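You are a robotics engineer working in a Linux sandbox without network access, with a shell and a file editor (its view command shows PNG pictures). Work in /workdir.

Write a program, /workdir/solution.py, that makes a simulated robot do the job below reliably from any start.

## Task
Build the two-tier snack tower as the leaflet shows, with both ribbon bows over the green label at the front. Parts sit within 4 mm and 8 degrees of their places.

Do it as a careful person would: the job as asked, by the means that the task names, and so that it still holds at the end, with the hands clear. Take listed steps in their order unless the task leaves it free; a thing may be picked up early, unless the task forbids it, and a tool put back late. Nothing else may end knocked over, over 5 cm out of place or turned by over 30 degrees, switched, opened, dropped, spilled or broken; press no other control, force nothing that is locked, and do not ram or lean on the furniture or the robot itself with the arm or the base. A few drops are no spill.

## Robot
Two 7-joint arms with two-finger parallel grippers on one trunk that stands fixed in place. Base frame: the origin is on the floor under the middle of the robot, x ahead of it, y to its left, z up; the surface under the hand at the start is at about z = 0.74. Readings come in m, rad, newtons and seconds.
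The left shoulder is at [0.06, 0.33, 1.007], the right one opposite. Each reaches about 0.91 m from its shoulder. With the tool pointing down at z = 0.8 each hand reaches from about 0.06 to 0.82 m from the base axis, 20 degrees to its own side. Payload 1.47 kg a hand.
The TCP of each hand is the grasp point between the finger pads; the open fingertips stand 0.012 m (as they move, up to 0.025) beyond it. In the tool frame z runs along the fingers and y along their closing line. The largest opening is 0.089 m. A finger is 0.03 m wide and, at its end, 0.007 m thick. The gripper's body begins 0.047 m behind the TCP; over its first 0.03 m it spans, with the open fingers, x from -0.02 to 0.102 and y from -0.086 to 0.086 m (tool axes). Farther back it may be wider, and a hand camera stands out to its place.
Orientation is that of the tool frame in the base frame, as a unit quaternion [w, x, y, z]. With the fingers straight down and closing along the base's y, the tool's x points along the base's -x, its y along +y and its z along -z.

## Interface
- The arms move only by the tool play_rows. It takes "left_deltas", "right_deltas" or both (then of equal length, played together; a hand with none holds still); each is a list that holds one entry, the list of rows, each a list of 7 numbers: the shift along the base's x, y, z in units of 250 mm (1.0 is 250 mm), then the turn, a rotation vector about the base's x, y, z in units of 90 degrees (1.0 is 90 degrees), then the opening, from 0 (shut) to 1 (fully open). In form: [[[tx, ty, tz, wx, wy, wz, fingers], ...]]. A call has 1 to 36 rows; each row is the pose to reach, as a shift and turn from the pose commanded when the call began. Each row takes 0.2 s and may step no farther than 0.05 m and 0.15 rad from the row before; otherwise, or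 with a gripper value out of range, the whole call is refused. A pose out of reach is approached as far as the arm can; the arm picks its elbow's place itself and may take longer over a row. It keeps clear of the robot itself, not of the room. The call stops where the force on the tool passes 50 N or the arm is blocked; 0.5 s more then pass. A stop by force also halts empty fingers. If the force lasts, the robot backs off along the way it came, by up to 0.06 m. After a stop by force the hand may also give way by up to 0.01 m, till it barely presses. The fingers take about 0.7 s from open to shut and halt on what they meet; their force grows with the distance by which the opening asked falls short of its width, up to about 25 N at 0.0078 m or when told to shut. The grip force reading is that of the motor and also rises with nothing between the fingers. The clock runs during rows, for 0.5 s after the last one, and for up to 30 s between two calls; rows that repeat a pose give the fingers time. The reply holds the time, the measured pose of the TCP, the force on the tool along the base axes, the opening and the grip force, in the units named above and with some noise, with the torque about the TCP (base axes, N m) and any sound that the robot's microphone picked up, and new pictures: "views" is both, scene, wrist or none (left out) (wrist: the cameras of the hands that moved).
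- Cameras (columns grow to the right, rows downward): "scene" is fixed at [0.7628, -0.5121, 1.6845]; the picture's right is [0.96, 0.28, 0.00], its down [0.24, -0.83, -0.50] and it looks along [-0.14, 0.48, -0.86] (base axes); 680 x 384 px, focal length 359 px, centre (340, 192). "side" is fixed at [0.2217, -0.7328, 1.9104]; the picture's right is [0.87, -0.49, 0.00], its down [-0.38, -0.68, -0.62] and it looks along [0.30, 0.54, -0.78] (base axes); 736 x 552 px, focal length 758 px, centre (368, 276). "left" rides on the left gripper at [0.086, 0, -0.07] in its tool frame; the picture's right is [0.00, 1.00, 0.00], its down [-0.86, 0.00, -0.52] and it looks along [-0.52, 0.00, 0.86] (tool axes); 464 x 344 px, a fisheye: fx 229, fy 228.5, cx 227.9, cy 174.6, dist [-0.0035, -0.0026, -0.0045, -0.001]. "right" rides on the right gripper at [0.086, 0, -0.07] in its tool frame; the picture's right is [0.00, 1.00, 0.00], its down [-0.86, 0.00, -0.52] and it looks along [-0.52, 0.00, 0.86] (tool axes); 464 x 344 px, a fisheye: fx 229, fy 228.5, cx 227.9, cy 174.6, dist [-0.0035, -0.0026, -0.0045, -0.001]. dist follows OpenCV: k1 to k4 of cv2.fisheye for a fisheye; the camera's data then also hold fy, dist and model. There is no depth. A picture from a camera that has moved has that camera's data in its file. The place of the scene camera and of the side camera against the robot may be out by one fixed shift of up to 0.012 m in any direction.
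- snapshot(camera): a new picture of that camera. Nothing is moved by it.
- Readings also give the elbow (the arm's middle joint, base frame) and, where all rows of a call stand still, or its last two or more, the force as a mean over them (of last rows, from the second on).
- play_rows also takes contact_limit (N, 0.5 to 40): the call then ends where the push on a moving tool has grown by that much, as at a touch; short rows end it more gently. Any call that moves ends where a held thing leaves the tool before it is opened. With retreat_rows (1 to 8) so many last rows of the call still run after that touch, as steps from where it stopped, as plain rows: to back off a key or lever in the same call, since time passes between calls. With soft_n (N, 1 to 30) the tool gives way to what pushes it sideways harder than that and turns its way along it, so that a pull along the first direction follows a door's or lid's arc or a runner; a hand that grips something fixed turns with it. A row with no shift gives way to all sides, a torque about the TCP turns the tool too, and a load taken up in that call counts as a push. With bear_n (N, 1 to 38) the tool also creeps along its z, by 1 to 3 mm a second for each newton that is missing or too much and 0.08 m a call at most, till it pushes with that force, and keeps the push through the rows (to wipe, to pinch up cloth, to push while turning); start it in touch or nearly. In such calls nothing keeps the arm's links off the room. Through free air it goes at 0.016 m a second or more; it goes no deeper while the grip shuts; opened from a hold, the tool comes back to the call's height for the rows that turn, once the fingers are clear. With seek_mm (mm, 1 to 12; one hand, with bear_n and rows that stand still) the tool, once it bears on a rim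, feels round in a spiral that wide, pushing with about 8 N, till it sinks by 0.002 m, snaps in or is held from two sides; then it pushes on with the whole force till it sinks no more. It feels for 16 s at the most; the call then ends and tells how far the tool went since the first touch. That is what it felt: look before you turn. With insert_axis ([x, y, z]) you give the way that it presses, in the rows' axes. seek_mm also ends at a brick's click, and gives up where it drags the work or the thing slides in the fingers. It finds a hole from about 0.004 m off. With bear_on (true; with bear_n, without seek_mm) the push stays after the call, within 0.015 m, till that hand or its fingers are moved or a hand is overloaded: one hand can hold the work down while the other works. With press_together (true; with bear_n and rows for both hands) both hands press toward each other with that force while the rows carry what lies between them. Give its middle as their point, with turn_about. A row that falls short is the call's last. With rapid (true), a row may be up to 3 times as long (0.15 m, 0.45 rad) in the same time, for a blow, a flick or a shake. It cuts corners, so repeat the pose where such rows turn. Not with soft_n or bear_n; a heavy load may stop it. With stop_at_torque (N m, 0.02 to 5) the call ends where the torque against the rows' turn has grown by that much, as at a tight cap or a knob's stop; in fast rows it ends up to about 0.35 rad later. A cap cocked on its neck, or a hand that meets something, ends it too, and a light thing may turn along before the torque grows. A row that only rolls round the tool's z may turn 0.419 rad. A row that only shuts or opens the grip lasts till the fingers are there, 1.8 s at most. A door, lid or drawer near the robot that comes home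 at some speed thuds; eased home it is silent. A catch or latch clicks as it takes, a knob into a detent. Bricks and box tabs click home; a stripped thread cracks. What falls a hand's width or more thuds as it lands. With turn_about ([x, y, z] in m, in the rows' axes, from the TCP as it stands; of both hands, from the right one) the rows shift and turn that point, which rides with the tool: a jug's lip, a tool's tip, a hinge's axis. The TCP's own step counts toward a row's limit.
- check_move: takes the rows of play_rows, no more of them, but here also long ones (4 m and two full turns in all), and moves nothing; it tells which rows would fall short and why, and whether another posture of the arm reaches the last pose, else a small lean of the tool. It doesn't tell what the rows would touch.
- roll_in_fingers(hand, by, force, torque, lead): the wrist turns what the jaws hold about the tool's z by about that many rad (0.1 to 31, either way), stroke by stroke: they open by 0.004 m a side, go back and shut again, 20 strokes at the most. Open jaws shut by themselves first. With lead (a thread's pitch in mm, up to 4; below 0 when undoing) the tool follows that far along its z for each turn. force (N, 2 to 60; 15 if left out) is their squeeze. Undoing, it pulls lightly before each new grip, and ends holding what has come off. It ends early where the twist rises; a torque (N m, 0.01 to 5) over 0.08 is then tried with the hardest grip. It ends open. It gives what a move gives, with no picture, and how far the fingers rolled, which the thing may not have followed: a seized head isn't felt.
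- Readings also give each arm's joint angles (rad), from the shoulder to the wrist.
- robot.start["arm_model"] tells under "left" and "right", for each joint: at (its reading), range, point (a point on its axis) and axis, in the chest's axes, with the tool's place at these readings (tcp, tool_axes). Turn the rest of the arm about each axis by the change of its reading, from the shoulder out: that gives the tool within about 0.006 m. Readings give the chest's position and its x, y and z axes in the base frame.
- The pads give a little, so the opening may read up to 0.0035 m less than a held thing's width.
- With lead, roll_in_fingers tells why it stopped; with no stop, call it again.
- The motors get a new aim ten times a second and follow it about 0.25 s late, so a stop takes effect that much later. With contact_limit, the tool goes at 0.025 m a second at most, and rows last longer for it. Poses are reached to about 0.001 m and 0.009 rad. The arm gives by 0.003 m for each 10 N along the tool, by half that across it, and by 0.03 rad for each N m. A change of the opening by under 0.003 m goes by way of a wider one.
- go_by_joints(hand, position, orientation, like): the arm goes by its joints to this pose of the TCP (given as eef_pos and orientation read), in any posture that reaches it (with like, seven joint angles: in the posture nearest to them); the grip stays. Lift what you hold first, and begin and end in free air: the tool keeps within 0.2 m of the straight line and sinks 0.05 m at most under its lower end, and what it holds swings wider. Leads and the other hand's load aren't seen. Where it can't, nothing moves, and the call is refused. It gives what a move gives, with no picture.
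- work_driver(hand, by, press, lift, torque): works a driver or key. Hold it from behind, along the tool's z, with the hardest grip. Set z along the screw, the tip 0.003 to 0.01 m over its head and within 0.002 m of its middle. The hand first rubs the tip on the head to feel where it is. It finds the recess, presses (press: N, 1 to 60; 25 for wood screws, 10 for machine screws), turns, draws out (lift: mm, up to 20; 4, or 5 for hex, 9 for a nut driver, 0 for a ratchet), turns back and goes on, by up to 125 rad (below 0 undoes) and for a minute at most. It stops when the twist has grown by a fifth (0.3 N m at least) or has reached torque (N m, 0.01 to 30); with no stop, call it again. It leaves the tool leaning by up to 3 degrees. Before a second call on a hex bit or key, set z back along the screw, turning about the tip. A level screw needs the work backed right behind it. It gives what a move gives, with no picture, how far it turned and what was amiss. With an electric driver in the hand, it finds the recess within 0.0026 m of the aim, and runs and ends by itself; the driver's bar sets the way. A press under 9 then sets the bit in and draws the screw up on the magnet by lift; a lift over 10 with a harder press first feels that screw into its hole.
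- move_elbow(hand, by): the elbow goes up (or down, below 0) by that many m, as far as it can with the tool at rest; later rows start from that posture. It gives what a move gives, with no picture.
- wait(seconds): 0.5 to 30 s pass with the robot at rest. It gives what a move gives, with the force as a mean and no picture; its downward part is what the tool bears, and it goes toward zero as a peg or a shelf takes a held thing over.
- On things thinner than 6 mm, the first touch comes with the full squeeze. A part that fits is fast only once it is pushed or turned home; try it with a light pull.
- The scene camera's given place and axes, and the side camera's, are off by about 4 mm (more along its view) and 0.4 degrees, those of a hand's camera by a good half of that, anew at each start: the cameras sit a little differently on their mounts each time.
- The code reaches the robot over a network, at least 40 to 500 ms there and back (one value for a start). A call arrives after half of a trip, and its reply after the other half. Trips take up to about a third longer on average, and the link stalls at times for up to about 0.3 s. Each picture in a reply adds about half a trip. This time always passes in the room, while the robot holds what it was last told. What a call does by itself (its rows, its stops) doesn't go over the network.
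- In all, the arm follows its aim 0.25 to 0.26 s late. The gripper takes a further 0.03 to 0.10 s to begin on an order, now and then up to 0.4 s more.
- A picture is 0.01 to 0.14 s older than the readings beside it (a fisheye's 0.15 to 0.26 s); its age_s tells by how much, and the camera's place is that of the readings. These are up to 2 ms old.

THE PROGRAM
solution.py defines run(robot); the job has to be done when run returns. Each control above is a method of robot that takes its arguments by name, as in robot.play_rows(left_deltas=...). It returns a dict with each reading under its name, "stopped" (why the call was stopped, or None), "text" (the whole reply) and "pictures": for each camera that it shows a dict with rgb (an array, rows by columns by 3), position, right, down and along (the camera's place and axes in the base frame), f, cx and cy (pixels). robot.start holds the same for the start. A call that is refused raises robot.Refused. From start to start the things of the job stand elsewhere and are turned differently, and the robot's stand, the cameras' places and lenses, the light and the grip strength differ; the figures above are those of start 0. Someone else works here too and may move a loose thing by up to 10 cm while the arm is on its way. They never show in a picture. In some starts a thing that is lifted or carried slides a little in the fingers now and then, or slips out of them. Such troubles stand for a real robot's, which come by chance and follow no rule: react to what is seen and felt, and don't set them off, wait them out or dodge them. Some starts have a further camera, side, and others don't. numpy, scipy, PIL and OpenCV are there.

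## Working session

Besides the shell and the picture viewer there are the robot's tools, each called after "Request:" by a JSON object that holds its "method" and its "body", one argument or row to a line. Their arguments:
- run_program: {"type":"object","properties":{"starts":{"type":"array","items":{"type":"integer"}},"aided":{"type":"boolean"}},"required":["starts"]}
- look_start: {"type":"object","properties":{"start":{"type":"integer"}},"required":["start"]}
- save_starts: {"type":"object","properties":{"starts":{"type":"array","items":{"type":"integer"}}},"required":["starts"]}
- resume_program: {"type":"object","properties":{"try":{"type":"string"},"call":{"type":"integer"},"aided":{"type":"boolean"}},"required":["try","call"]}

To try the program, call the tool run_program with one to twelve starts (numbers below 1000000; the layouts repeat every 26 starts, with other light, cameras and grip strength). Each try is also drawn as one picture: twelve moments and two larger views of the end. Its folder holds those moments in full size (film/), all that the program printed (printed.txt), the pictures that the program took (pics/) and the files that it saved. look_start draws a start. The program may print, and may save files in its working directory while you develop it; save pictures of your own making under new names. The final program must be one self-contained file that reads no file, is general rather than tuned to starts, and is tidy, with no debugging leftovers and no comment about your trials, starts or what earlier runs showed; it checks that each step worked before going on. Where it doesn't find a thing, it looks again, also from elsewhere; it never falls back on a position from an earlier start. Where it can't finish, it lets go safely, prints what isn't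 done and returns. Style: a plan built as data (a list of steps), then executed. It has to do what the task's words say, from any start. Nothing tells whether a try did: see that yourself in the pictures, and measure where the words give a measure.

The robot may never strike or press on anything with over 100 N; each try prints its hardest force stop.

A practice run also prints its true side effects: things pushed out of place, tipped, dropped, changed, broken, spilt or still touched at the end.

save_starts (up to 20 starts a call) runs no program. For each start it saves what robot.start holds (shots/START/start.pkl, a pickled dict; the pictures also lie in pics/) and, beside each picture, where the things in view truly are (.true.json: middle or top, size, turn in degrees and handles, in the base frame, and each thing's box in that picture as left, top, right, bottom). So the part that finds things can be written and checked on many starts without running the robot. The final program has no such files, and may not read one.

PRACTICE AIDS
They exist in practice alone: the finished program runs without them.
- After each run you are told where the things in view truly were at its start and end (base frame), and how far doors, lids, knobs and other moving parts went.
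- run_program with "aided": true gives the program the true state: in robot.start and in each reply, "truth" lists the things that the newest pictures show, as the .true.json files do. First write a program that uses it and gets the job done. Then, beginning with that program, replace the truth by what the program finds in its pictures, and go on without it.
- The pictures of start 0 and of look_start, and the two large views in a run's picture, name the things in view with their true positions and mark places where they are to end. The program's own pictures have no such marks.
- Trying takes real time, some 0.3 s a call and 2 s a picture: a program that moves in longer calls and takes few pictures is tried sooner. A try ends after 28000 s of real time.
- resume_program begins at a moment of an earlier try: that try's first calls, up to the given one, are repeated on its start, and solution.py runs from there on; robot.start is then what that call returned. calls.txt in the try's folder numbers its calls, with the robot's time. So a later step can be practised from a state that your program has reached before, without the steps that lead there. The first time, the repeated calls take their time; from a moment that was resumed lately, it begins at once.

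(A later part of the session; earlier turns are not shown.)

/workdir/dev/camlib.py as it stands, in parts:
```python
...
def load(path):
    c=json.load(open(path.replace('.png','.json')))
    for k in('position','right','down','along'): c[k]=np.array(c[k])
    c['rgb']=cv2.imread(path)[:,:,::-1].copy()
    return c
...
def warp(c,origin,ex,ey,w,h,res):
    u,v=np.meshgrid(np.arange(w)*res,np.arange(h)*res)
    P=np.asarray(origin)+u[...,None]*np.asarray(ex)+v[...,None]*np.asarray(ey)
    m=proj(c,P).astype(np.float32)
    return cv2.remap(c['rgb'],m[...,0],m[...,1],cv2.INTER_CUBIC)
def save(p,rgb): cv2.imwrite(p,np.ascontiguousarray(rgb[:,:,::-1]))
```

View /tmp/a.png

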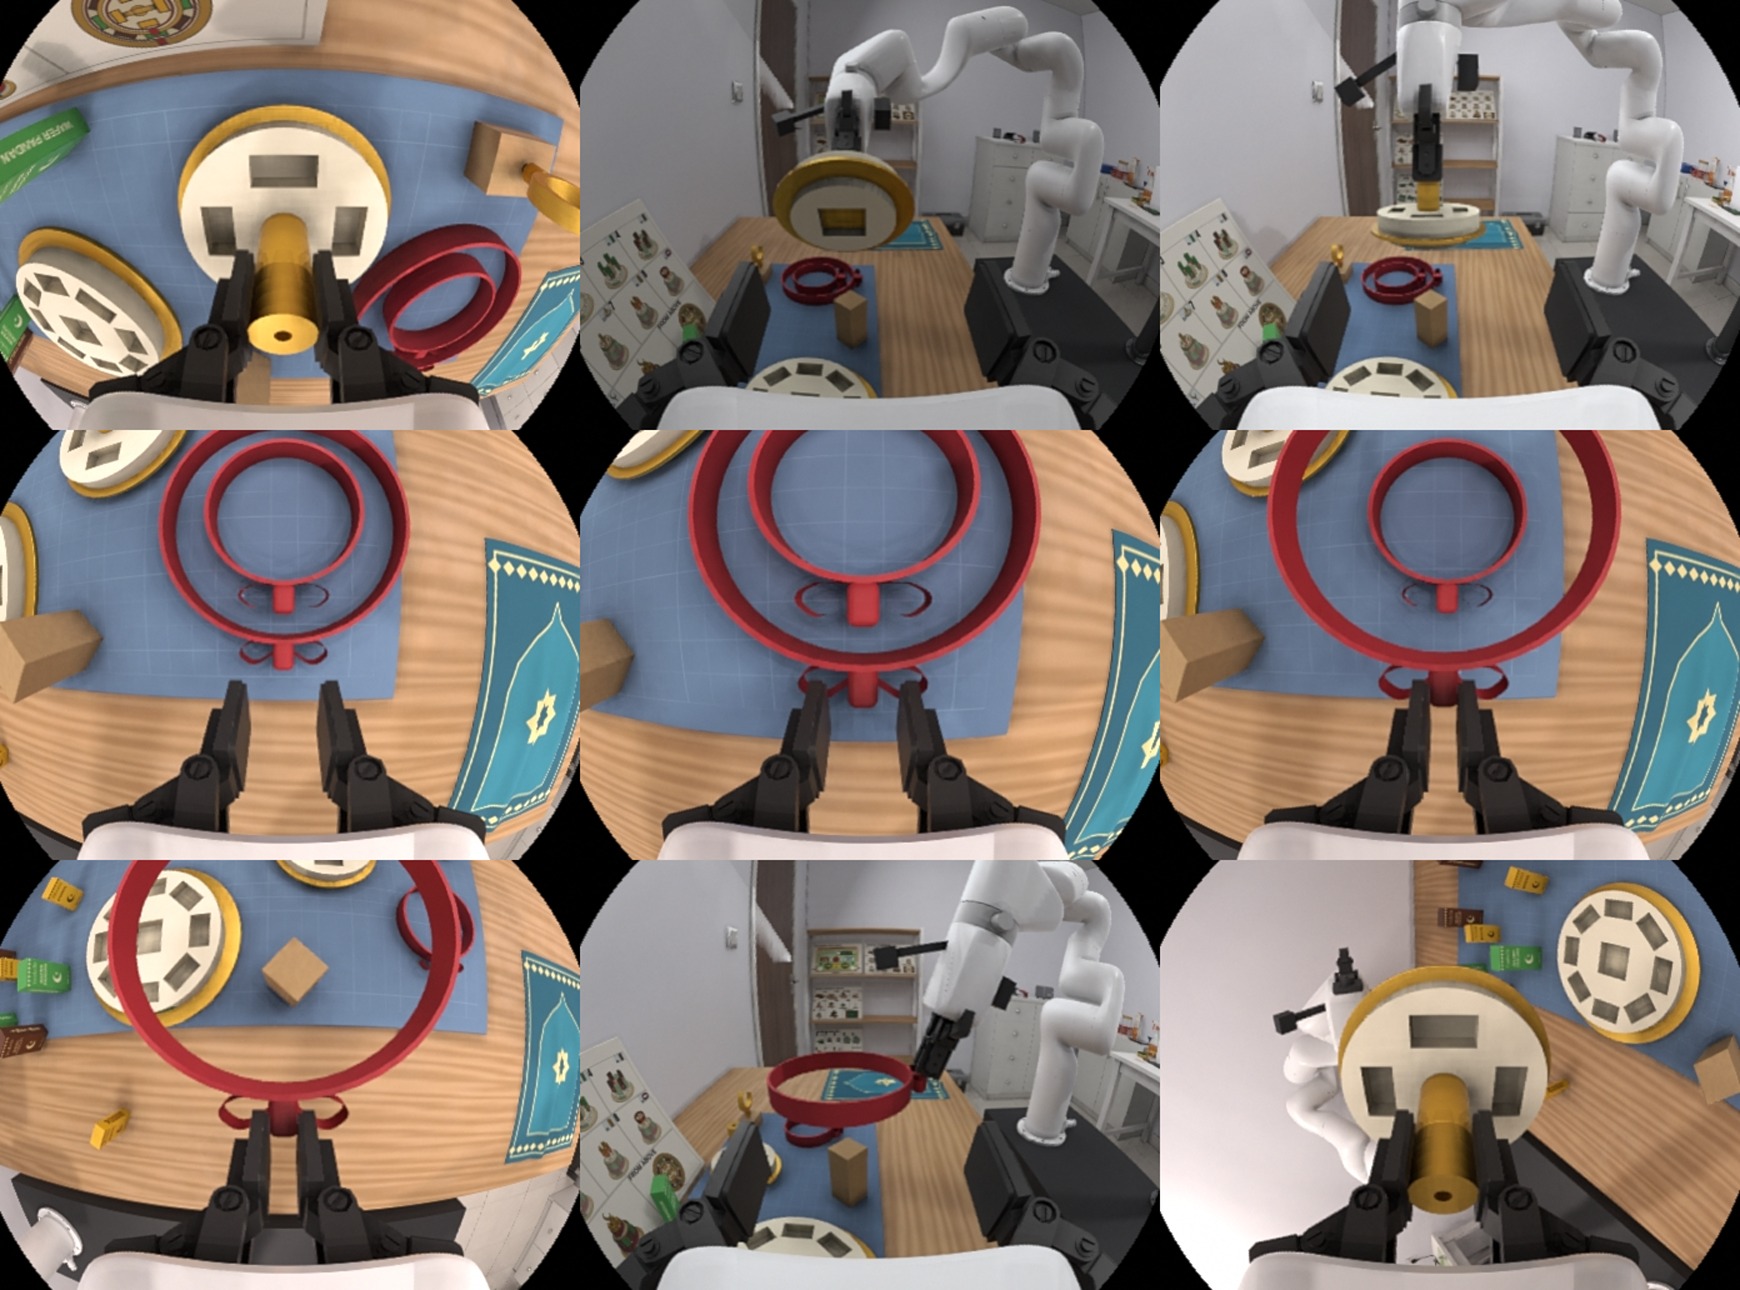

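```bash
cd /workdir/dev; cat > p1_geometry.py <<'E'
"""Builds the two-tier snack tower of the leaflet.

The hand cameras find every part by fitting its shape to the pictures. PLAN lists the
leaflet's steps; each one picks a part, measures how it sits in the fingers, sets it in
its place and checks the result. Lengths are in metres, and a pose is a 4 x 4 matrix in
the robot's base frame.
"""
import math
from dataclasses import dataclass, field

import cv2
import numpy as np
from scipy import ndimage
from scipy.spatial.transform import Rotation

# ---------------------------------------------------------------- poses and solids

X, Y, Z = np.eye(3)


def pose(position=(0, 0, 0), axes=np.eye(3)):
    out = np.eye(4)
    out[:3, :3], out[:3, 3] = axes, position
    return out


def shift(x=0.0, y=0.0, z=0.0):
    return pose((x, y, z))


def turn(axis, degrees):
    return pose(axes=Rotation.from_rotvec(np.radians(degrees) * np.asarray(axis)).as_matrix())


def twist(vector):
    """The pose of a shift and a rotation vector, given as six numbers."""
    return pose(vector[:3], Rotation.from_rotvec(vector[3:]).as_matrix())


def inv(frame):
    return np.linalg.inv(frame)


def apply(frame, points):
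    return np.asarray(points) @ frame[:3, :3].T + frame[:3, 3]


def unit(vector):
    return vector / (np.linalg.norm(vector, axis=-1, keepdims=True) + 1e-12)


def heading(frame):
    return math.degrees(math.atan2(frame[1, 0], frame[0, 0]))


def wrap(degrees, period=360):
    return (degrees + period / 2) % period - period / 2


def apart(a, b):
    """Distance and angle in degrees between two poses."""
    cosine = (np.trace(a[:3, :3].T @ b[:3, :3]) - 1) / 2
    return np.linalg.norm(a[:3, 3] - b[:3, 3]), math.degrees(math.acos(np.clip(cosine, -1, 1)))


def solid(frame, half, disc=0.0, ball=0.0):
    """A box swept by a disc (about its z) and a ball, as a row of 17 numbers."""
    return np.r_[frame[:3, 3], frame[:3, :3].ravel(), half, disc, ball]


def block(xs, ys, zs):
    spans = np.array([xs, ys, zs], float)
    return solid(pose(spans.mean(1)), np.abs(spans[:, 1] - spans[:, 0]) / 2)


def drum(radius, bottom, top):
    return solid(shift(z=(bottom + top) / 2), (0, 0, (top - bottom) / 2), disc=radius)


def rods(a, b, radius):
    """Capsules from the points a to the points b."""
    z = unit(b - a)
    x = unit(np.cross(z, [0.36, 0.48, 0.8]))
    out = np.zeros(a.shape[:-1] + (17,))
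    out[..., :3] = (a + b) / 2
    out[..., 3:12] = np.stack([x, np.cross(z, x), z], -1).reshape(a.shape[:-1] + (9,))
    out[..., 14], out[..., 16] = np.linalg.norm(b - a, axis=-1) / 2, radius
    return out


def placed(frames, solids):
    """Solids (k, 17) carried to each of the frames (..., 4, 4)."""
    solids, frames = np.asarray(solids), np.asarray(frames)
    axes = frames[..., None, :3, :3]
    out = np.broadcast_to(solids, frames.shape[:-2] + solids.shape).copy()
    out[..., :3] = (axes @ solids[:, :3, None])[..., 0] + frames[..., None, :3, 3]
    out[..., 3:12] = (axes @ solids[:, 3:12].reshape(-1, 3, 3)).reshape(out.shape[:-1] + (9,))
    return out


def extent(solids, directions):
    """How far each solid reaches from its middle along each of its directions."""
    local = directions @ solids[:, 3:12].reshape(-1, 3, 3)
    return ((np.abs(local) * solids[:, None, 12:15]).sum(-1) + solids[:, None, 16]
            + solids[:, None, 15] * np.hypot(local[..., 0], local[..., 1]))


def clearance(moving, fixed, cap=0.03):
    """For each group of solids (n, k, 17), a lower bound of its gap to the fixed ones."""
    out = np.full(len(moving), cap)
    if not len(fixed) or not moving.size:
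        return out
    flat, fixed = moving.reshape(-1, 17), np.asarray(fixed)
    reach = extent(flat, np.eye(3)[None])[:, None] + extent(fixed, np.eye(3)[None]) + cap
    i, j = np.nonzero((np.abs(flat[:, None, :3] - fixed[:, :3]) < reach).all(-1))
    a, b = flat[i], fixed[j]
    line = b[:, None, :3] - a[:, None, :3]
    ax, bx = (s[:, 3:12].reshape(-1, 3, 3).swapaxes(1, 2) for s in (a, b))
    crossed = np.cross(ax[:, :, None], bx[:, None]).reshape(-1, 9, 3)
    directions = unit(np.concatenate([ax, bx, crossed, line, line * [1, 1, 0]], 1) + 1e-7 * X)
    gaps = np.abs((directions * line).sum(-1)) - extent(a, directions) - extent(b, directions)
    np.minimum.at(out, i // moving.shape[1], gaps.max(1))
    return out


E
cat > p2_robot.py <<'E'
# ---------------------------------------------------------------- the robot's shape

FULL_OPENING = 0.089
FINGER_HALF = 0.016
UPPER_ARM = np.array([0.0525, 0.0, 0.293])
FOREARM = np.array([-0.0775, 0.0, 0.3425])
WRIST = np.array([-0.076, 0.0, 0.2468])
POINTING_DOWN = turn(X, 180)
LENS = pose((0.0862, 0, -0.0708), np.array([[0, 1, 0], [-0.8556, 0, -0.5176], [-0.5176, 0, 0.8556]]).T)
HOUSING = [
    block((-0.030, 0.030), (-0.053, 0.053), (-0.090, -0.040)),
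    block((-0.039, 0.039), (-0.053, 0.053), (-0.185, -0.090)),
    block((-0.060, -0.030), (-0.018, 0.018), (-0.120, -0.077)),
    block((0.070, 0.112), (-0.014, 0.014), (-0.100, -0.063)),
    block((0.035, 0.080), (-0.008, 0.008), (-0.125, -0.085)),
]


def fingertip(opening):
    """How far the fingertips stand beyond the TCP."""
    return float(np.interp(opening, [0, 0.03, 0.053, 0.07, FULL_OPENING], [0.024, 0.0245, 0.022, 0.018, 0.012]))


def fingers(opening, shut=None):
    """The solids that the fingers sweep between two openings."""
    shut = opening if shut is None else shut
    tip, back = fingertip(shut), fingertip(opening)
    bands = [(0.007, tip, back - 0.014), (0.013, tip - 0.014, back - 0.042),
             (0.028, tip - 0.042, back - 0.058), (0.045, tip - 0.058, back - 0.095)]
    return [block((-FINGER_HALF, FINGER_HALF), (side * shut / 2, side * (opening / 2 + thick)), (low, high))
            for side in (-1, 1) for thick, low, high in bands]


def about(axis, angles):
    """Rotation matrices about the y (1) or z (2) axis."""
    i, j = ((2, 0), (0, 1))[axis - 1]
    out = np.zeros(np.shape(angles) + (3, 3))
    out[..., axis, axis] = 1
    out[..., i, i] = out[..., j, j] = np.cos(angles)
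    out[..., j, i], out[..., i, j] = np.sin(angles), -np.sin(angles)
    return out


class Arm:
    """Kinematics of one arm."""

    def __init__(self, start, side):
        model = start["arm_model"][side]
        self.shoulder = np.array(start["chest position"]) + model["point"][0]
        self.signs = np.where(np.arange(7) % 2, 1.0, np.sign(model["axis"][0][2]))
        self.low, self.high = np.array(model["range"]).T

    def forward(self, joints):
        """Tool poses and the solids of the links at joint angles (n, 7)."""
        q = np.asarray(joints) * self.signs
        upper = about(2, q[:, 0]) @ about(1, q[:, 1]) @ about(2, q[:, 2])
        fore = upper @ about(1, q[:, 3])
        hand = fore @ about(2, q[:, 4]) @ about(1, q[:, 5])
        elbow = self.shoulder + upper @ UPPER_ARM
        wrist = elbow + fore @ FOREARM
        tools = np.tile(np.eye(4), (len(q), 1, 1))
        tools[:, :3, :3], tools[:, :3, 3] = hand @ about(2, q[:, 6] + np.pi), wrist + hand @ WRIST
        bend = elbow + fore @ (FOREARM * X)
        links = [rods(np.broadcast_to(self.shoulder, elbow.shape), elbow, 0.08),
                 rods(elbow, bend, 0.08), rods(bend, wrist - 0.03 * fore[..., 2], 0.055),
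                 rods(wrist - 0.035 * hand[..., 1], wrist + 0.035 * hand[..., 1], 0.055),
                 rods(wrist, wrist + hand @ (WRIST * [1, 0, 0.12]), 0.048)]
        return tools, np.stack(links, 1)

    def postures(self, tools):
        """For tool poses (n, 4, 4), postures (n, k, 7) sampled over the last joint, and their costs."""
        last = np.linspace(self.low[6] + 0.12, self.high[6] - 0.12, 121)
        hand = tools[:, None, :3, :3] @ about(2, -last - np.pi)
        line = tools[:, None, :3, 3] - hand @ WRIST - self.shoulder
        length = np.linalg.norm(line, axis=-1)
        a, b = np.linalg.norm(UPPER_ARM), np.linalg.norm(FOREARM)
        fold = np.arccos(np.clip((length ** 2 - a * a - b * b) / (2 * a * b), -1, 1))
        elbow = fold + math.atan2(UPPER_ARM[0], UPPER_ARM[2]) - math.atan2(FOREARM[0], FOREARM[2])
        seen = unit(about(1, -elbow) @ UPPER_ARM + FOREARM)
        line, pivot = unit(line), hand[..., 1]
        slant = (line * pivot).sum(-1)
        first = unit(pivot - slant[..., None] * line)
        cosine = -seen[..., 2] * slant / (seen[..., 0] * np.sqrt(1 - slant ** 2) + 1e-12)
        found, costs = [], []
        for sign in (1, -1):
            sine = sign * np.sqrt(np.clip(1 - cosine ** 2, 0, 1))
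            across = np.clip(cosine, -1, 1)[..., None] * first + sine[..., None] * np.cross(line, first)
            z = seen[..., 2:] * line + seen[..., :1] * across
            x = seen[..., :1] * line - seen[..., 2:] * across
            fore = np.stack([x, np.cross(z, x), z], -1)
            upper, rest = fore @ about(1, -elbow), fore.swapaxes(-1, -2) @ hand
            lean = np.where(upper[..., 2, 0] > 0, -1.0, 1.0)
            q = np.stack([np.arctan2(lean * upper[..., 1, 2], lean * upper[..., 0, 2]),
                          lean * np.arccos(np.clip(upper[..., 2, 2], -1, 1)),
                          np.arctan2(lean * upper[..., 2, 1], -lean * upper[..., 2, 0]), elbow,
                          np.arctan2(-rest[..., 0, 1], rest[..., 1, 1]),
                          np.arctan2(-rest[..., 2, 0], rest[..., 2, 2]),
                          np.broadcast_to(last, elbow.shape)], -1) * self.signs
            level = unit(np.cross(Z, line))
            swivel = np.arccos(np.clip((fore[..., 1] * level).sum(-1), -1, 1))
            valid = ((np.abs(cosine) <= 1) & (length < a + b - 0.002) & (swivel < 1.0)
                     & (q > self.low + 0.1).all(-1) & (q < self.high - 0.1).all(-1))
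            cost = (4 * swivel ** 2 + 0.3 * q[..., 2] ** 2 + 0.15 * q[..., 4] ** 2
                    + 2 * np.clip(1 - np.abs(q[..., 5]) / 0.4, 0, 1)
                    + 3 * np.clip(1 - (a + b - length) / 0.02, 0, 1)
                    + 3 * np.clip(np.abs(q[..., 6]) - 2.5, 0, 1))
            found.append(q)
            costs.append(np.where(valid, cost, np.inf))
        return np.concatenate(found, 1), np.concatenate(costs, 1)

    def solve(self, tools, near=None):
        """The easiest posture for each tool pose, close to `near` if given; inf cost if there is none."""
        q, cost = self.postures(np.asarray(tools))
        score = cost
        if near is not None:
            change = np.abs(q - np.asarray(near)[:, None])
            cost = np.where(change[..., 3:].max(-1) < 1.3, cost, np.inf)
            score = cost + 3 * (change[..., 3:] ** 2).sum(-1)
        rows, best = np.arange(len(q)), score.argmin(1)
        return q[rows, best], cost[rows, best]


E
cat > /tmp/t.py <<'E'
import pickle,time
exec(open('/workdir/dev/p1_geometry.py').read()+open('/workdir/dev/p2_robot.py').read())
np.set_printoptions(precision=3,suppress=True,linewidth=150)
st=pickle.load(open('/workdir/shots/1/start.pkl','rb'))
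L=pickle.load(open('/workdir/runs/005_start1/log.pkl','rb'))
for h in('left','right'):
    A=Arm(st,h)
    Q=np.array([l[2][h+'_joint angles'] for l in L]); P=np.array([l[2][h+'_eef_pos'] for l in L])
    T,_=A.forward(Q); print('fk err',np.abs(T[:,:3,3]-P).max(0), T[0,:3,:3].round(2).tolist())
    t=time.time(); q,c=A.solve(T); print(time.time()-t,len(T)); T2,_=A.forward(q); print(np.abs(T2-T).max(),c.round(1)[:12]); print(q[:11] if h=='left' else '')
# go_by_joints timing
L=pickle.load(open('/workdir/runs/006_start0/log.pkl','rb'))
for a,b in zip(L,L[1:]):
    if b[0]=='go_by_joints':
        h=b[1]['hand']; print(np.abs(np.array(a[2][h+'_joint angles'])-b[2][h+'_joint angles']).max().round(2),np.linalg.norm(np.array(a[2][h+'_eef_pos'])-b[2][h+'_eef_pos']).round(2),round(b[2]['clock']-a[2]['clock'],1),round(b[3],1),end=' | ')
E
python3 /tmp/t.py
```

```text
fk err [0.001 0.001 0.001] [[1.0, -0.0, -0.0], [-0.0, -1.0, -0.0], [-0.0, 0.0, -1.0]]
0.007420778274536133 39
2.9341970056122996e-10 [0.  0.  0.  0.  0.  0.6 1.  0.2 0.  0.  0.  0. ]
[[-0.027 -0.28   0.092  2.234  0.029  1.19   0.049]
 [-0.015 -0.282  0.083  2.234  0.027  1.19   0.049]
 [-0.139  0.292 -0.092  1.709  0.03   1.142 -0.245]
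 [ 0.031  0.649  0.018  1.312 -0.01   1.182  0.049]
 [ 0.55   0.599 -0.005  1.345  0.002  1.196 -1.027]
 [-0.936 -0.019  1.466  2.183  0.024  0.956  1.565]
 [-0.321  0.66   0.41   1.596 -0.76   0.286  0.587]
 [ 0.293 -0.287 -0.019  2.549  1.009  0.928 -1.956]
 [ 0.874  0.281  0.005  1.815 -0.473  1.687 -0.587]
 [ 0.173 -0.284 -0.085  2.235 -0.026  1.188  0.098]
 [ 0.407  0.254  0.029  1.769 -0.009  1.12   0.44 ]]
fk err [0.001 0.001 0.001] [[-1.0, 0.0, 0.0], [0.0, 1.0, 0.0], [-0.0, 0.0, -1.0]]
0.004161834716796875 39
3.6880881324179854e-11 [0. 0. 0. 0. 0. 0. 0. 0. 0. 0. 0. 0.]

2.57 0.22 3.7 3.6 | 0.97 0.27 2.0 3.0 | 0.57 0.26 2.1 3.3 | 2.26 0.24 3.3 7.0 | 2.26 0.24 3.5 5.6 | 0.64 0.26 2.2 2.7 | 1.46 0.27 2.4 2.7 | 1.26 0.24 2.4 3.4 | 2.35 0.27 3.5 4.6 | 2.34 0.27 3.6 4.2 | 1.24 0.24 2.2 3.0 | 
```

```bash
cd /workdir/dev; python3 - <<'E'
s=open('p2_robot.py').read()
s=s.replace('''    def postures(self, tools):
        """For tool poses (n, 4, 4), postures (n, k, 7) sampled over the last joint, and their costs."""
        last = np.linspace(self.low[6] + 0.12, self.high[6] - 0.12, 121)
''','''    def postures(self, tools, last):
        """The postures, and their costs, that reach tool poses (n, 4, 4) at last-joint angles (n, k)."""
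''')
s=s.replace("np.broadcast_to(last, elbow.shape)], -1)","last], -1)")
s=s[:s.index("    def solve(")]+'''    def solve(self, tools, near=None):
        """The easiest posture for each tool pose, close to `near` if given; inf cost if there is none."""
        tools = np.asarray(tools).reshape(-1, 4, 4)
        rows, middle = np.arange(len(tools)), np.zeros((len(tools), 1))
        for samples in (np.linspace(-2.9, 2.9, 81), np.linspace(-0.07, 0.07, 29)):
            q, cost = self.postures(tools, middle + samples)
            score = cost
            if near is not None:
                change = np.abs(q - np.reshape(near, (-1, 1, 7)))[..., 3:]
                cost = np.where(change.max(-1) < 1.3, cost, np.inf)
                score = cost + 3 * (change ** 2).sum(-1)
            best = score.argmin(1)
            middle = q[rows, best, 6:] * self.signs[6]
        return q[rows, best], cost[rows, best]


'''
open('p2_robot.py','w').write(s)
E
cat > p3_hand.py <<'E'
# ---------------------------------------------------------------- moving a hand

class Trouble(Exception):
    """A step went wrong in a way that a fresh look may put right."""


class Link:
    """The robot with its newest readings."""

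    def __init__(self, robot):
        self.robot, self.state = robot, robot.start

    def call(self, control, **arguments):
        self.state = getattr(self.robot, control)(**arguments)
        return self.state


class Hand:
    """One arm with its gripper and camera."""

    def __init__(self, link, side):
        self.link, self.side = link, side
        self.arm = Arm(link.state, side)
        self.aim = self.tool
        self.opening = FULL_OPENING
        self.load = []
        self.mount = np.eye(4)
        self.home = pose(self.arm.shoulder + (0.23, 0, 0.02)) @ POINTING_DOWN

    def read(self, name):
        return np.array(self.link.state[f"{self.side}_{name}"])

    @property
    def tool(self):
        return pose(self.read("eef_pos"), Rotation.from_quat(np.roll(self.read("orientation"), -1)).as_matrix())

    @property
    def joints(self):
        return self.read("joint angles")

    @property
    def width(self):
        return float(self.read("gripper_width"))

    def solids(self, joints=None):
        """Links, gripper and load at joint angles (n, 7), or as they stand."""
        tools, links = self.arm.forward(self.joints[None] if joints is None else joints)
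        return np.concatenate([links, placed(tools, HOUSING + fingers(self.width) + self.load)], 1)

    def glide(self, *targets, opening=None, touch=None, step=0.035, rest=0, **options):
        """Go along straight lines through the targets; tell whether the last one was reached."""
        self.opening = self.opening if opening is None else float(np.clip(opening, 0, FULL_OPENING))
        rows, last = [], self.aim
        for target in targets or [self.aim]:
            distance, angle = apart(last, target)
            count = max(1, math.ceil(distance / step), math.ceil(angle / 7.5))
            spin = Rotation.from_matrix(target[:3, :3] @ last[:3, :3].T).as_rotvec()
            for part in np.arange(1, count + 1) / count:
                position = last[:3, 3] + part * (target[:3, 3] - last[:3, 3])
                rotation = Rotation.from_rotvec(part * spin) * Rotation.from_matrix(last[:3, :3] @ self.aim[:3, :3].T)
                rows.append(np.r_[(position - self.aim[:3, 3]) / 0.25, rotation.as_rotvec() / (np.pi / 2),
                                  self.opening / FULL_OPENING].tolist())
            last = target
        if touch:
            options["contact_limit"] = touch
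        reply = self.link.call("play_rows", **{f"{self.side}_deltas": [rows + rows[-1:] * rest]}, **options)
        reached = not reply["stopped"] and apart(self.tool, last)[0] < 0.007
        self.aim = last if reached else self.tool
        return reached

    def swing(self, target, joints):
        """Go by the joints; tell whether the robot did so."""
        orientation = np.roll(Rotation.from_matrix(target[:3, :3]).as_quat(), 1)
        try:
            reply = self.link.call("go_by_joints", hand=self.side, position=target[:3, 3].tolist(),
                                   orientation=orientation.tolist(), like=joints.tolist())
        except self.link.robot.Refused:
            return False
        reached = not reply["stopped"] and apart(self.tool, target)[0] < 0.007
        self.aim = target if reached else self.tool
        return reached

    def way_is_clear(self, start, goal, obstacles):
        count = 3 + int(np.abs(goal - start).max() / 0.06)
        joints = np.linspace(start, goal, count)
        gaps = clearance(self.solids(joints), obstacles)
        needed = min(0.015, gaps[0] - 0.003, gaps[-1] - 0.003)
        path = self.arm.forward(joints)[0][:, :3, 3]
        straight = np.linspace(path[0], path[-1], count)
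        return (gaps.min() >= needed and np.linalg.norm(path - straight, axis=1).max() < 0.17
                and path[:, 2].min() > min(path[0, 2], path[-1, 2]) - 0.04)

    def travel(self, target, obstacles, joints=None):
        """Go to a pose in free air, by way of raised poses where the direct way is not clear."""
        if joints is None:
            (joints,), (cost,) = self.arm.solve(target)
            if not np.isfinite(cost):
                raise Trouble("a pose is out of reach")
        if np.abs(joints - self.joints).max() < 0.02 and apart(self.aim, target)[0] < 0.001:
            return
        here = self.aim
        pulled = [unit(self.arm.shoulder - frame[:3, 3]) * [0.07, 0.07, 0] + 0.07 * Z for frame in (here, target)]
        middle = pose(np.r_[(here[:2, 3] + target[:2, 3]) / 2 * [0.8, 1], max(here[2, 3], target[2, 3], 1.0) + 0.06])
        stops = np.array([shift(z=0.06) @ here, pose(pulled[0]) @ here, shift(z=0.06) @ target, pose(pulled[1]) @ target,
                          middle @ POINTING_DOWN, shift(0.1, 0, 0.08) @ self.home])
        early, early_cost = self.arm.solve(stops[:2], self.joints)
        late, late_cost = self.arm.solve(stops[2:4], joints)
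        between, between_cost = self.arm.solve(stops[4:])
        usable = np.isfinite(np.r_[early_cost, late_cost, between_cost, 0, 0])
        postures = np.vstack([early, late, between, joints, self.joints])
        stops = list(stops) + [target]
        routes = [[]] + [[a] for a in range(6)] + [[a, b] for a in (0, 1) for b in (2, 3, 4, 5)]
        routes += [[a, b] for a in (4, 5) for b in (2, 3)] + [[a, b, c] for a in (0, 1) for b in (4, 5) for c in (2, 3)]
        clear = {}
        for route in routes:
            legs = list(zip([7] + route, route + [6]))
            for leg in legs:
                if leg not in clear:
                    clear[leg] = usable[list(leg)].all() and self.way_is_clear(*postures[list(leg)], obstacles)
                if not clear[leg]:
                    break
            else:
                if all(self.swing(stops[b], postures[b]) for _, b in legs):
                    return
                if self.aim is not here:
                    break
        raise Trouble(f"the {self.side} arm found no free way")

    def look(self):
        picture = self.link.robot.snapshot(camera=self.side)["pictures"][self.side]
        return View(picture, self)


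E
cat > /tmp/collect.py <<'E'
import pickle
class View:
    def __init__(s,p,h): s.p=p
def run(robot):
    link=Link(robot); H={s:Hand(link,s) for s in('left','right')}
    T={t['name']:t for t in robot.start['truth']}
    hoop=np.array(T['large ribbon hoop']['centre']); base=np.array(T['tower base']['centre'])
    o=shift(round(hoop[0]/.05-11.6)*.05+.62,round((hoop[1]+.04)/.05)*.05+.29,0)
    room=placed(o,[block((-.4,.4),(-1,.7),(.6,.87)),block((.36,.6),(-1,1),(.6,2)),block((-1,.6),(.67,1),(0,2)),block((.24,.4),(-.21,.21),(.7,1.02))])
    def obst(h): return np.vstack([room,H['left' if h=='right' else 'right'].solids()[0]])
    out=[]
    def shot(h,cam,yaw,tilt,tag):
        for dt in(0,10,-10,20):
            t=pose(cam)@turn(Z,yaw)@turn(Y,-tilt-dt)@POINTING_DOWN@pose(-LENS[:3,3])
            try: H[h].travel(t,obst(h)); break
            except Trouble as e: print(tag,dt,e)
        else: return
        out.append((tag,h,H[h].look().p,{k:v for k,v in link.state.items() if k not in('pictures','text')}))
    H['left'].travel(H['left'].home,obst('left'))
    for c,y,t in(((-.20,-.12),30,20),((-.16,-.36),0,25),((.10,-.34),0,35),((.06,-.14),30,30)):
        shot('right',apply(o,[*c,1.06]),y,t,'survey')
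    def calib(h):
        b=np.degrees(np.arctan2(*(base-H[h].arm.shoulder)[1::-1]))
        for y in(-100,0,100):
            shot(h,base*[1,1,0]+apply(turn(Z,b+y),[.05 if y else .02,0,1.0]),b+y,10 if y else 25,'calib')
    calib('right')
    H['right'].travel(H['right'].home,obst('right'))
    calib('left')
    for c,y,t in(((.08,.06),-30,30),((.14,.27),0,35),((.09,.47),0,30),((-.02,.27),0,25),((-.16,.42),0,25),((-.20,.12),-30,20)):
        shot('left',apply(o,[*c,1.06]),y,t,'survey')
    pickle.dump(out,open('views.pkl','wb'))
E
cat p1_geometry.py p2_robot.py p3_hand.py /tmp/collect.py > ../solution.py
```

```text
(no output)
```

Request:
{"method": "run_program", "body": {
  "starts": [4,22],
  "aided": true
}}

```text
start 4: the program ran to its end; ended at 64 s after 38 calls; force stops 0; side effects: none; picture: runs/007_start4/film.png
truly, at the start (base frame, m): tower base middle [0.595, 0.04, 0.765], turned -90.0 degrees; pandan wafer pack middle [0.382, 0.316, 0.751], turned -91.0 degrees; chocolate wafer pack middle [0.69, 0.593, 0.759], turned -180.0 degrees; pandan wafer pack middle [0.688, 0.509, 0.77], turned 179.0 degrees; chocolate wafer pack middle [0.909, 0.337, 0.786], turned 112.0 degrees; pandan wafer pack middle [0.853, 0.318, 0.786], turned -148.0 degrees; chocolate wafer pack middle [0.647, 0.193, 0.795], turned -179.0 degrees; pandan wafer pack middle [0.594, 0.541, 0.786], turned 6.0 degrees; chocolate wafer pack middle [0.509, 0.212, 0.795], turned 136.0 degrees; toffee bar middle [0.617, 0.476, 0.775], turned 180.0 degrees; toffee bar middle [0.503, 0.422, 0.784], turned -179.0 degrees; toffee bar middle [0.518, 0.506, 0.748], turned 5.0 degrees; toffee bar middle [0.835, 0.362, 0.748], turned -86.0 degrees; card column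 middle [0.468, -0.139, 0.796], turned -12.0 degrees; upper tier middle [0.69, -0.15, 0.799], turned -90.0 degrees; large ribbon hoop middle [0.58, -0.29, 0.762], turned -90.0 degrees
truly, at the end (base frame, m): tower base middle [0.595, 0.04, 0.765], turned -90.0 degrees; pandan wafer pack middle [0.382, 0.316, 0.751], turned -91.0 degrees; chocolate wafer pack middle [0.69, 0.593, 0.759], turned -180.0 degrees; pandan wafer pack middle [0.688, 0.509, 0.77], turned 179.0 degrees; chocolate wafer pack middle [0.909, 0.337, 0.786], turned 112.0 degrees; pandan wafer pack middle [0.853, 0.318, 0.786], turned -148.0 degrees; chocolate wafer pack middle [0.647, 0.193, 0.795], turned -179.0 degrees; pandan wafer pack middle [0.594, 0.541, 0.786], turned 6.0 degrees; chocolate wafer pack middle [0.509, 0.212, 0.795], turned 136.0 degrees; toffee bar middle [0.617, 0.476, 0.775], turned 180.0 degrees; toffee bar middle [0.503, 0.422, 0.784], turned -179.0 degrees; toffee bar middle [0.518, 0.506, 0.748], turned 5.0 degrees; toffee bar middle [0.835, 0.362, 0.748], turned -86.0 degrees; card column middle [0.468, -0.139, 0.796], turned -12.0 degrees; upper tier middle [0.69, -0.15, 0.799], turned -90.0 degrees; large ribbon hoop middle [0.58, -0.29, 0.762], turned -90.0 degrees

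start 22: the program ran to its end; ended at 51 s after 38 calls; force stops 0; side effects: none; picture: runs/007_start22/film.png
truly, at the start (base frame, m): tower base middle [0.595, 0.04, 0.765], turned -90.0 degrees; pandan wafer pack middle [0.742, 0.502, 0.786], turned 105.0 degrees; chocolate wafer pack middle [0.518, 0.539, 0.751], turned 3.0 degrees; pandan wafer pack middle [0.595, 0.453, 0.795], turned -107.0 degrees; chocolate wafer pack middle [0.546, 0.313, 0.795], turned 73.0 degrees; pandan wafer pack middle [0.386, 0.147, 0.786], turned 178.0 degrees; chocolate wafer pack middle [0.672, 0.186, 0.795], turned -7.0 degrees; pandan wafer pack middle [0.841, 0.424, 0.786], turned -154.0 degrees; chocolate wafer pack middle [0.727, 0.185, 0.795], turned 8.0 degrees; toffee bar middle [0.623, 0.37, 0.784], turned -157.0 degrees; toffee bar middle [0.749, 0.351, 0.784], turned 101.0 degrees; toffee bar middle [0.586, 0.239, 0.784], turned -1.0 degrees; toffee bar middle [0.88, 0.329, 0.775], turned 170.0 degrees; card column middle [0.927, -0.26, 0.787], turned 151.0 degrees; upper tier middle [0.69, -0.15, 0.799], turned -90.0 degrees; large ribbon hoop middle [0.581, -0.29, 0.762], turned -90.0 degrees
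truly, at the end (base frame, m): tower base middle [0.595, 0.04, 0.765], turned -90.0 degrees; pandan wafer pack middle [0.742, 0.502, 0.786], turned 105.0 degrees; chocolate wafer pack middle [0.518, 0.539, 0.751], turned 3.0 degrees; pandan wafer pack middle [0.595, 0.453, 0.795], turned -107.0 degrees; chocolate wafer pack middle [0.546, 0.313, 0.795], turned 73.0 degrees; pandan wafer pack middle [0.386, 0.147, 0.786], turned 178.0 degrees; chocolate wafer pack middle [0.672, 0.186, 0.795], turned -7.0 degrees; pandan wafer pack middle [0.841, 0.424, 0.786], turned -154.0 degrees; chocolate wafer pack middle [0.727, 0.185, 0.795], turned 8.0 degrees; toffee bar middle [0.623, 0.37, 0.784], turned -157.0 degrees; toffee bar middle [0.749, 0.351, 0.784], turned 101.0 degrees; toffee bar middle [0.586, 0.239, 0.784], turned -1.0 degrees; toffee bar middle [0.88, 0.329, 0.775], turned 170.0 degrees; card column middle [0.927, -0.26, 0.787], turned 151.0 degrees; upper tier middle [0.69, -0.15, 0.799], turned -90.0 degrees; large ribbon hoop middle [0.581, -0.29, 0.762], turned -90.0 degrees
```

```bash
cd /workdir; cat runs/007_*/printed.txt; python3 - <<'E'
import pickle,sys
sys.path.insert(0,'dev')
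from camlib import *
V=pickle.load(open('runs/007_start4/views.pkl','rb')); print([(v[0],v[1],v[2]['age_s']) for v in V])
ims=[v[2]['rgb'] for v in V]; ims+=[ims[0]*0]*(16-len(ims))
save('/tmp/a.png',np.vstack([np.hstack(ims[i:i+4]) for i in(0,4,8,12)]))
E
```

```text
[('survey', 'right', 0.194), ('survey', 'right', 0.189), ('survey', 'right', 0.187), ('survey', 'right', 0.201), ('calib', 'right', 0.193), ('calib', 'right', 0.199), ('calib', 'right', 0.195), ('calib', 'left', 0.226), ('calib', 'left', 0.218), ('calib', 'left', 0.223), ('survey', 'left', 0.225), ('survey', 'left', 0.233), ('survey', 'left', 0.217), ('survey', 'left', 0.209), ('survey', 'left', 0.213), ('survey', 'left', 0.214)]
```

View /tmp/a.png

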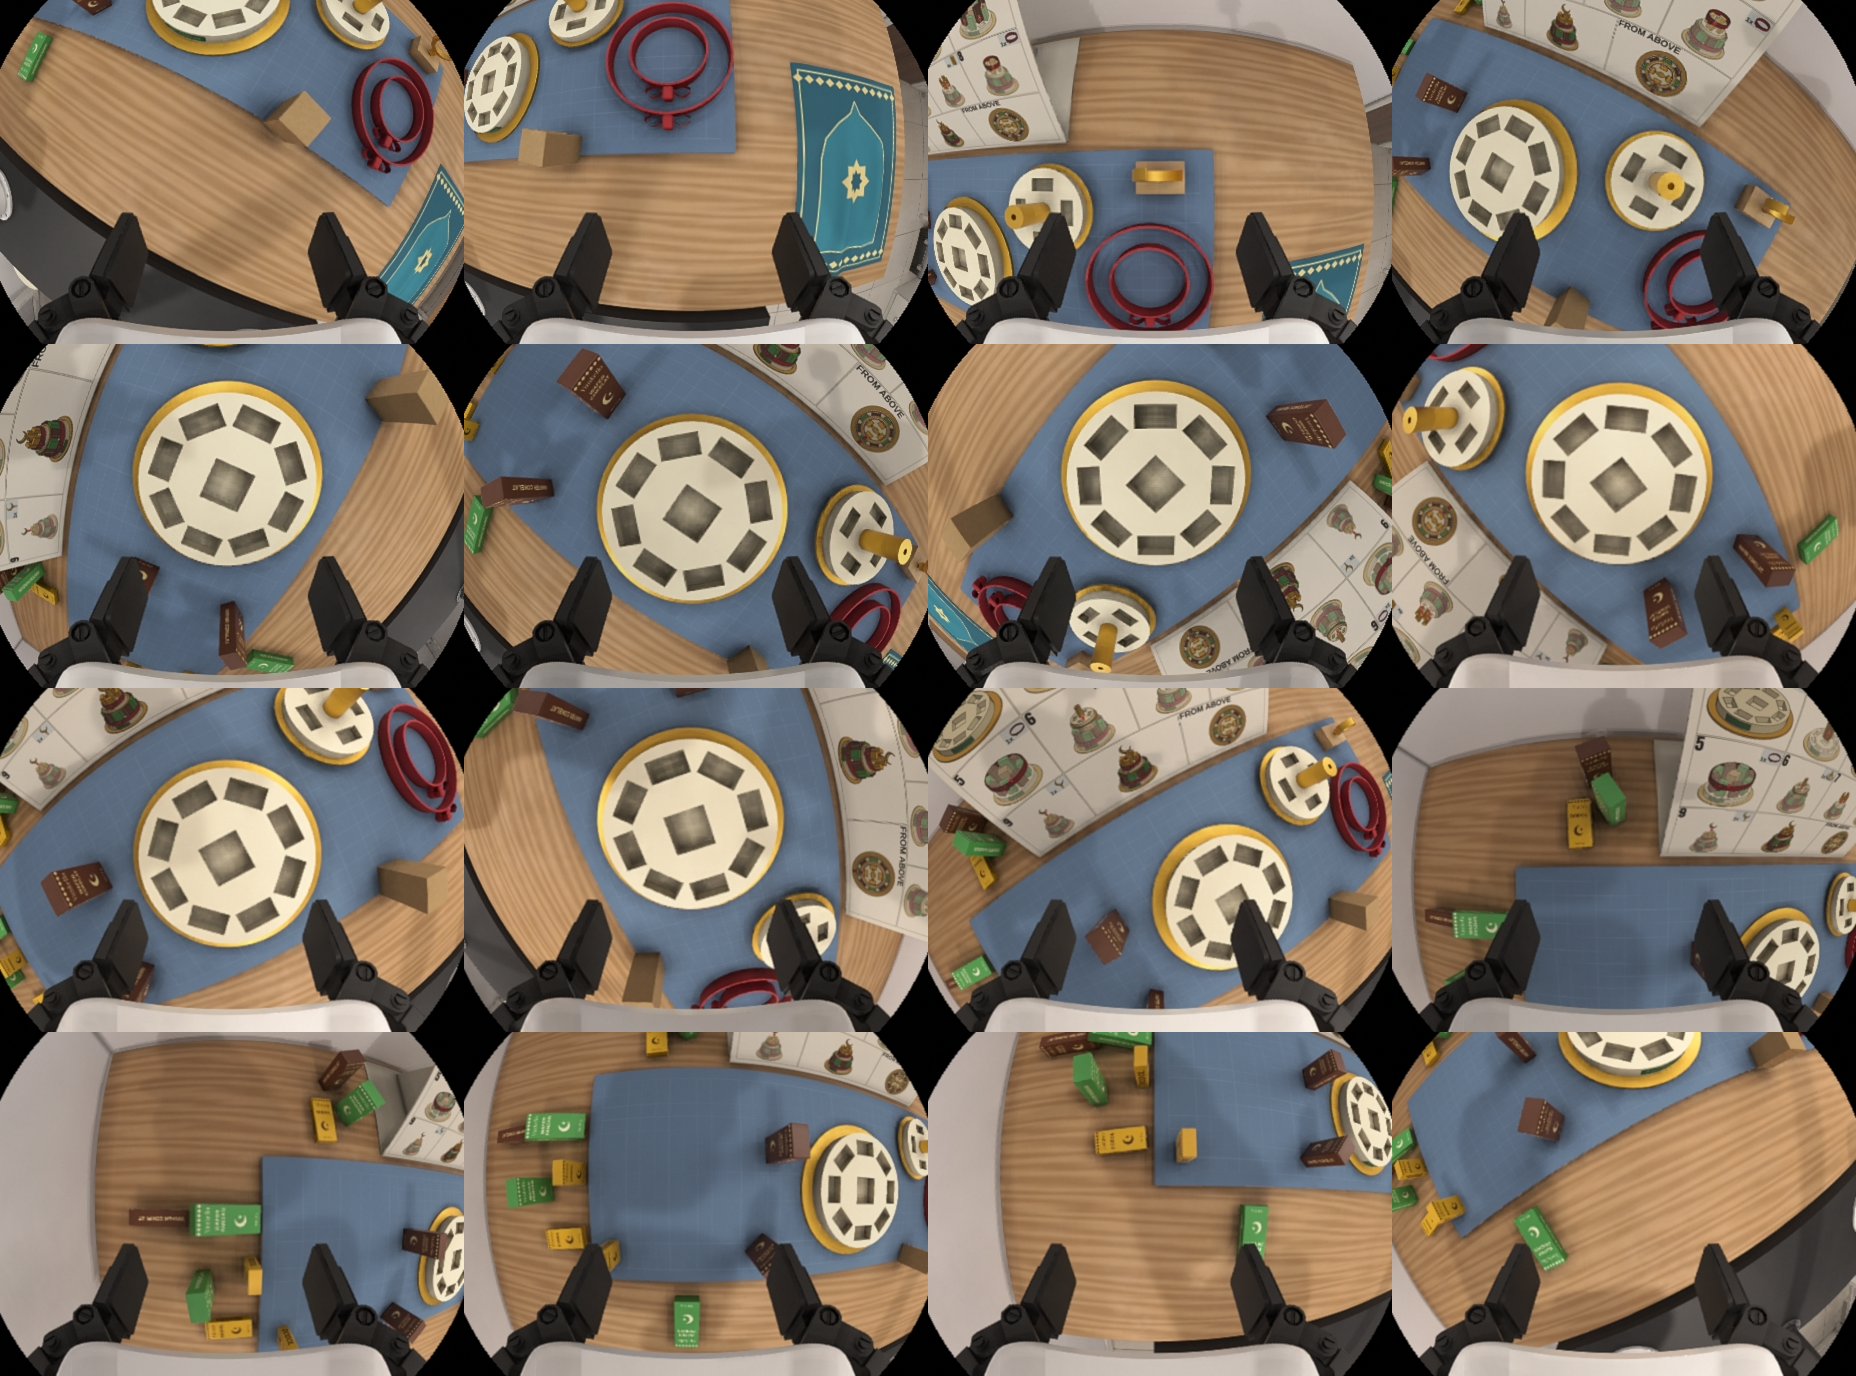

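```bash
cd /workdir; cat > /tmp/v.py <<'E'
import sys; sys.path.insert(0,'/workdir/dev')
from camlib import *
import pickle
L=lambda n: pickle.load(open('/workdir/runs/'+n+'.pkl','rb'))
def g(im,n):
    im=im.copy()
    for k in range(0,max(im.shape),n):
        if k<im.shape[0]: im[k,::4]=(0,255,255)
        if k<im.shape[1]: im[::4,k]=(0,255,255)
    return im
ims=[]
for n,x in(('004_start0/top0',.724),('004_start0/tier0',.724),('006_start0/tierhand',.724)):
    ims.append(g(warp(L(n),[x,-.31,.86],[0,-1,0],[0,0,-1],400,480,.00025),40))
V=L('007_start4/views'); 
ims.append(g(warp(V[2][2],[.78,-.26,.775],[0,-1,0],[-1,0,0],400,480,.00025),40))
save('/tmp/a.png',np.hstack(ims))
E
python3 /tmp/v.py
```

```text
(no output)
```

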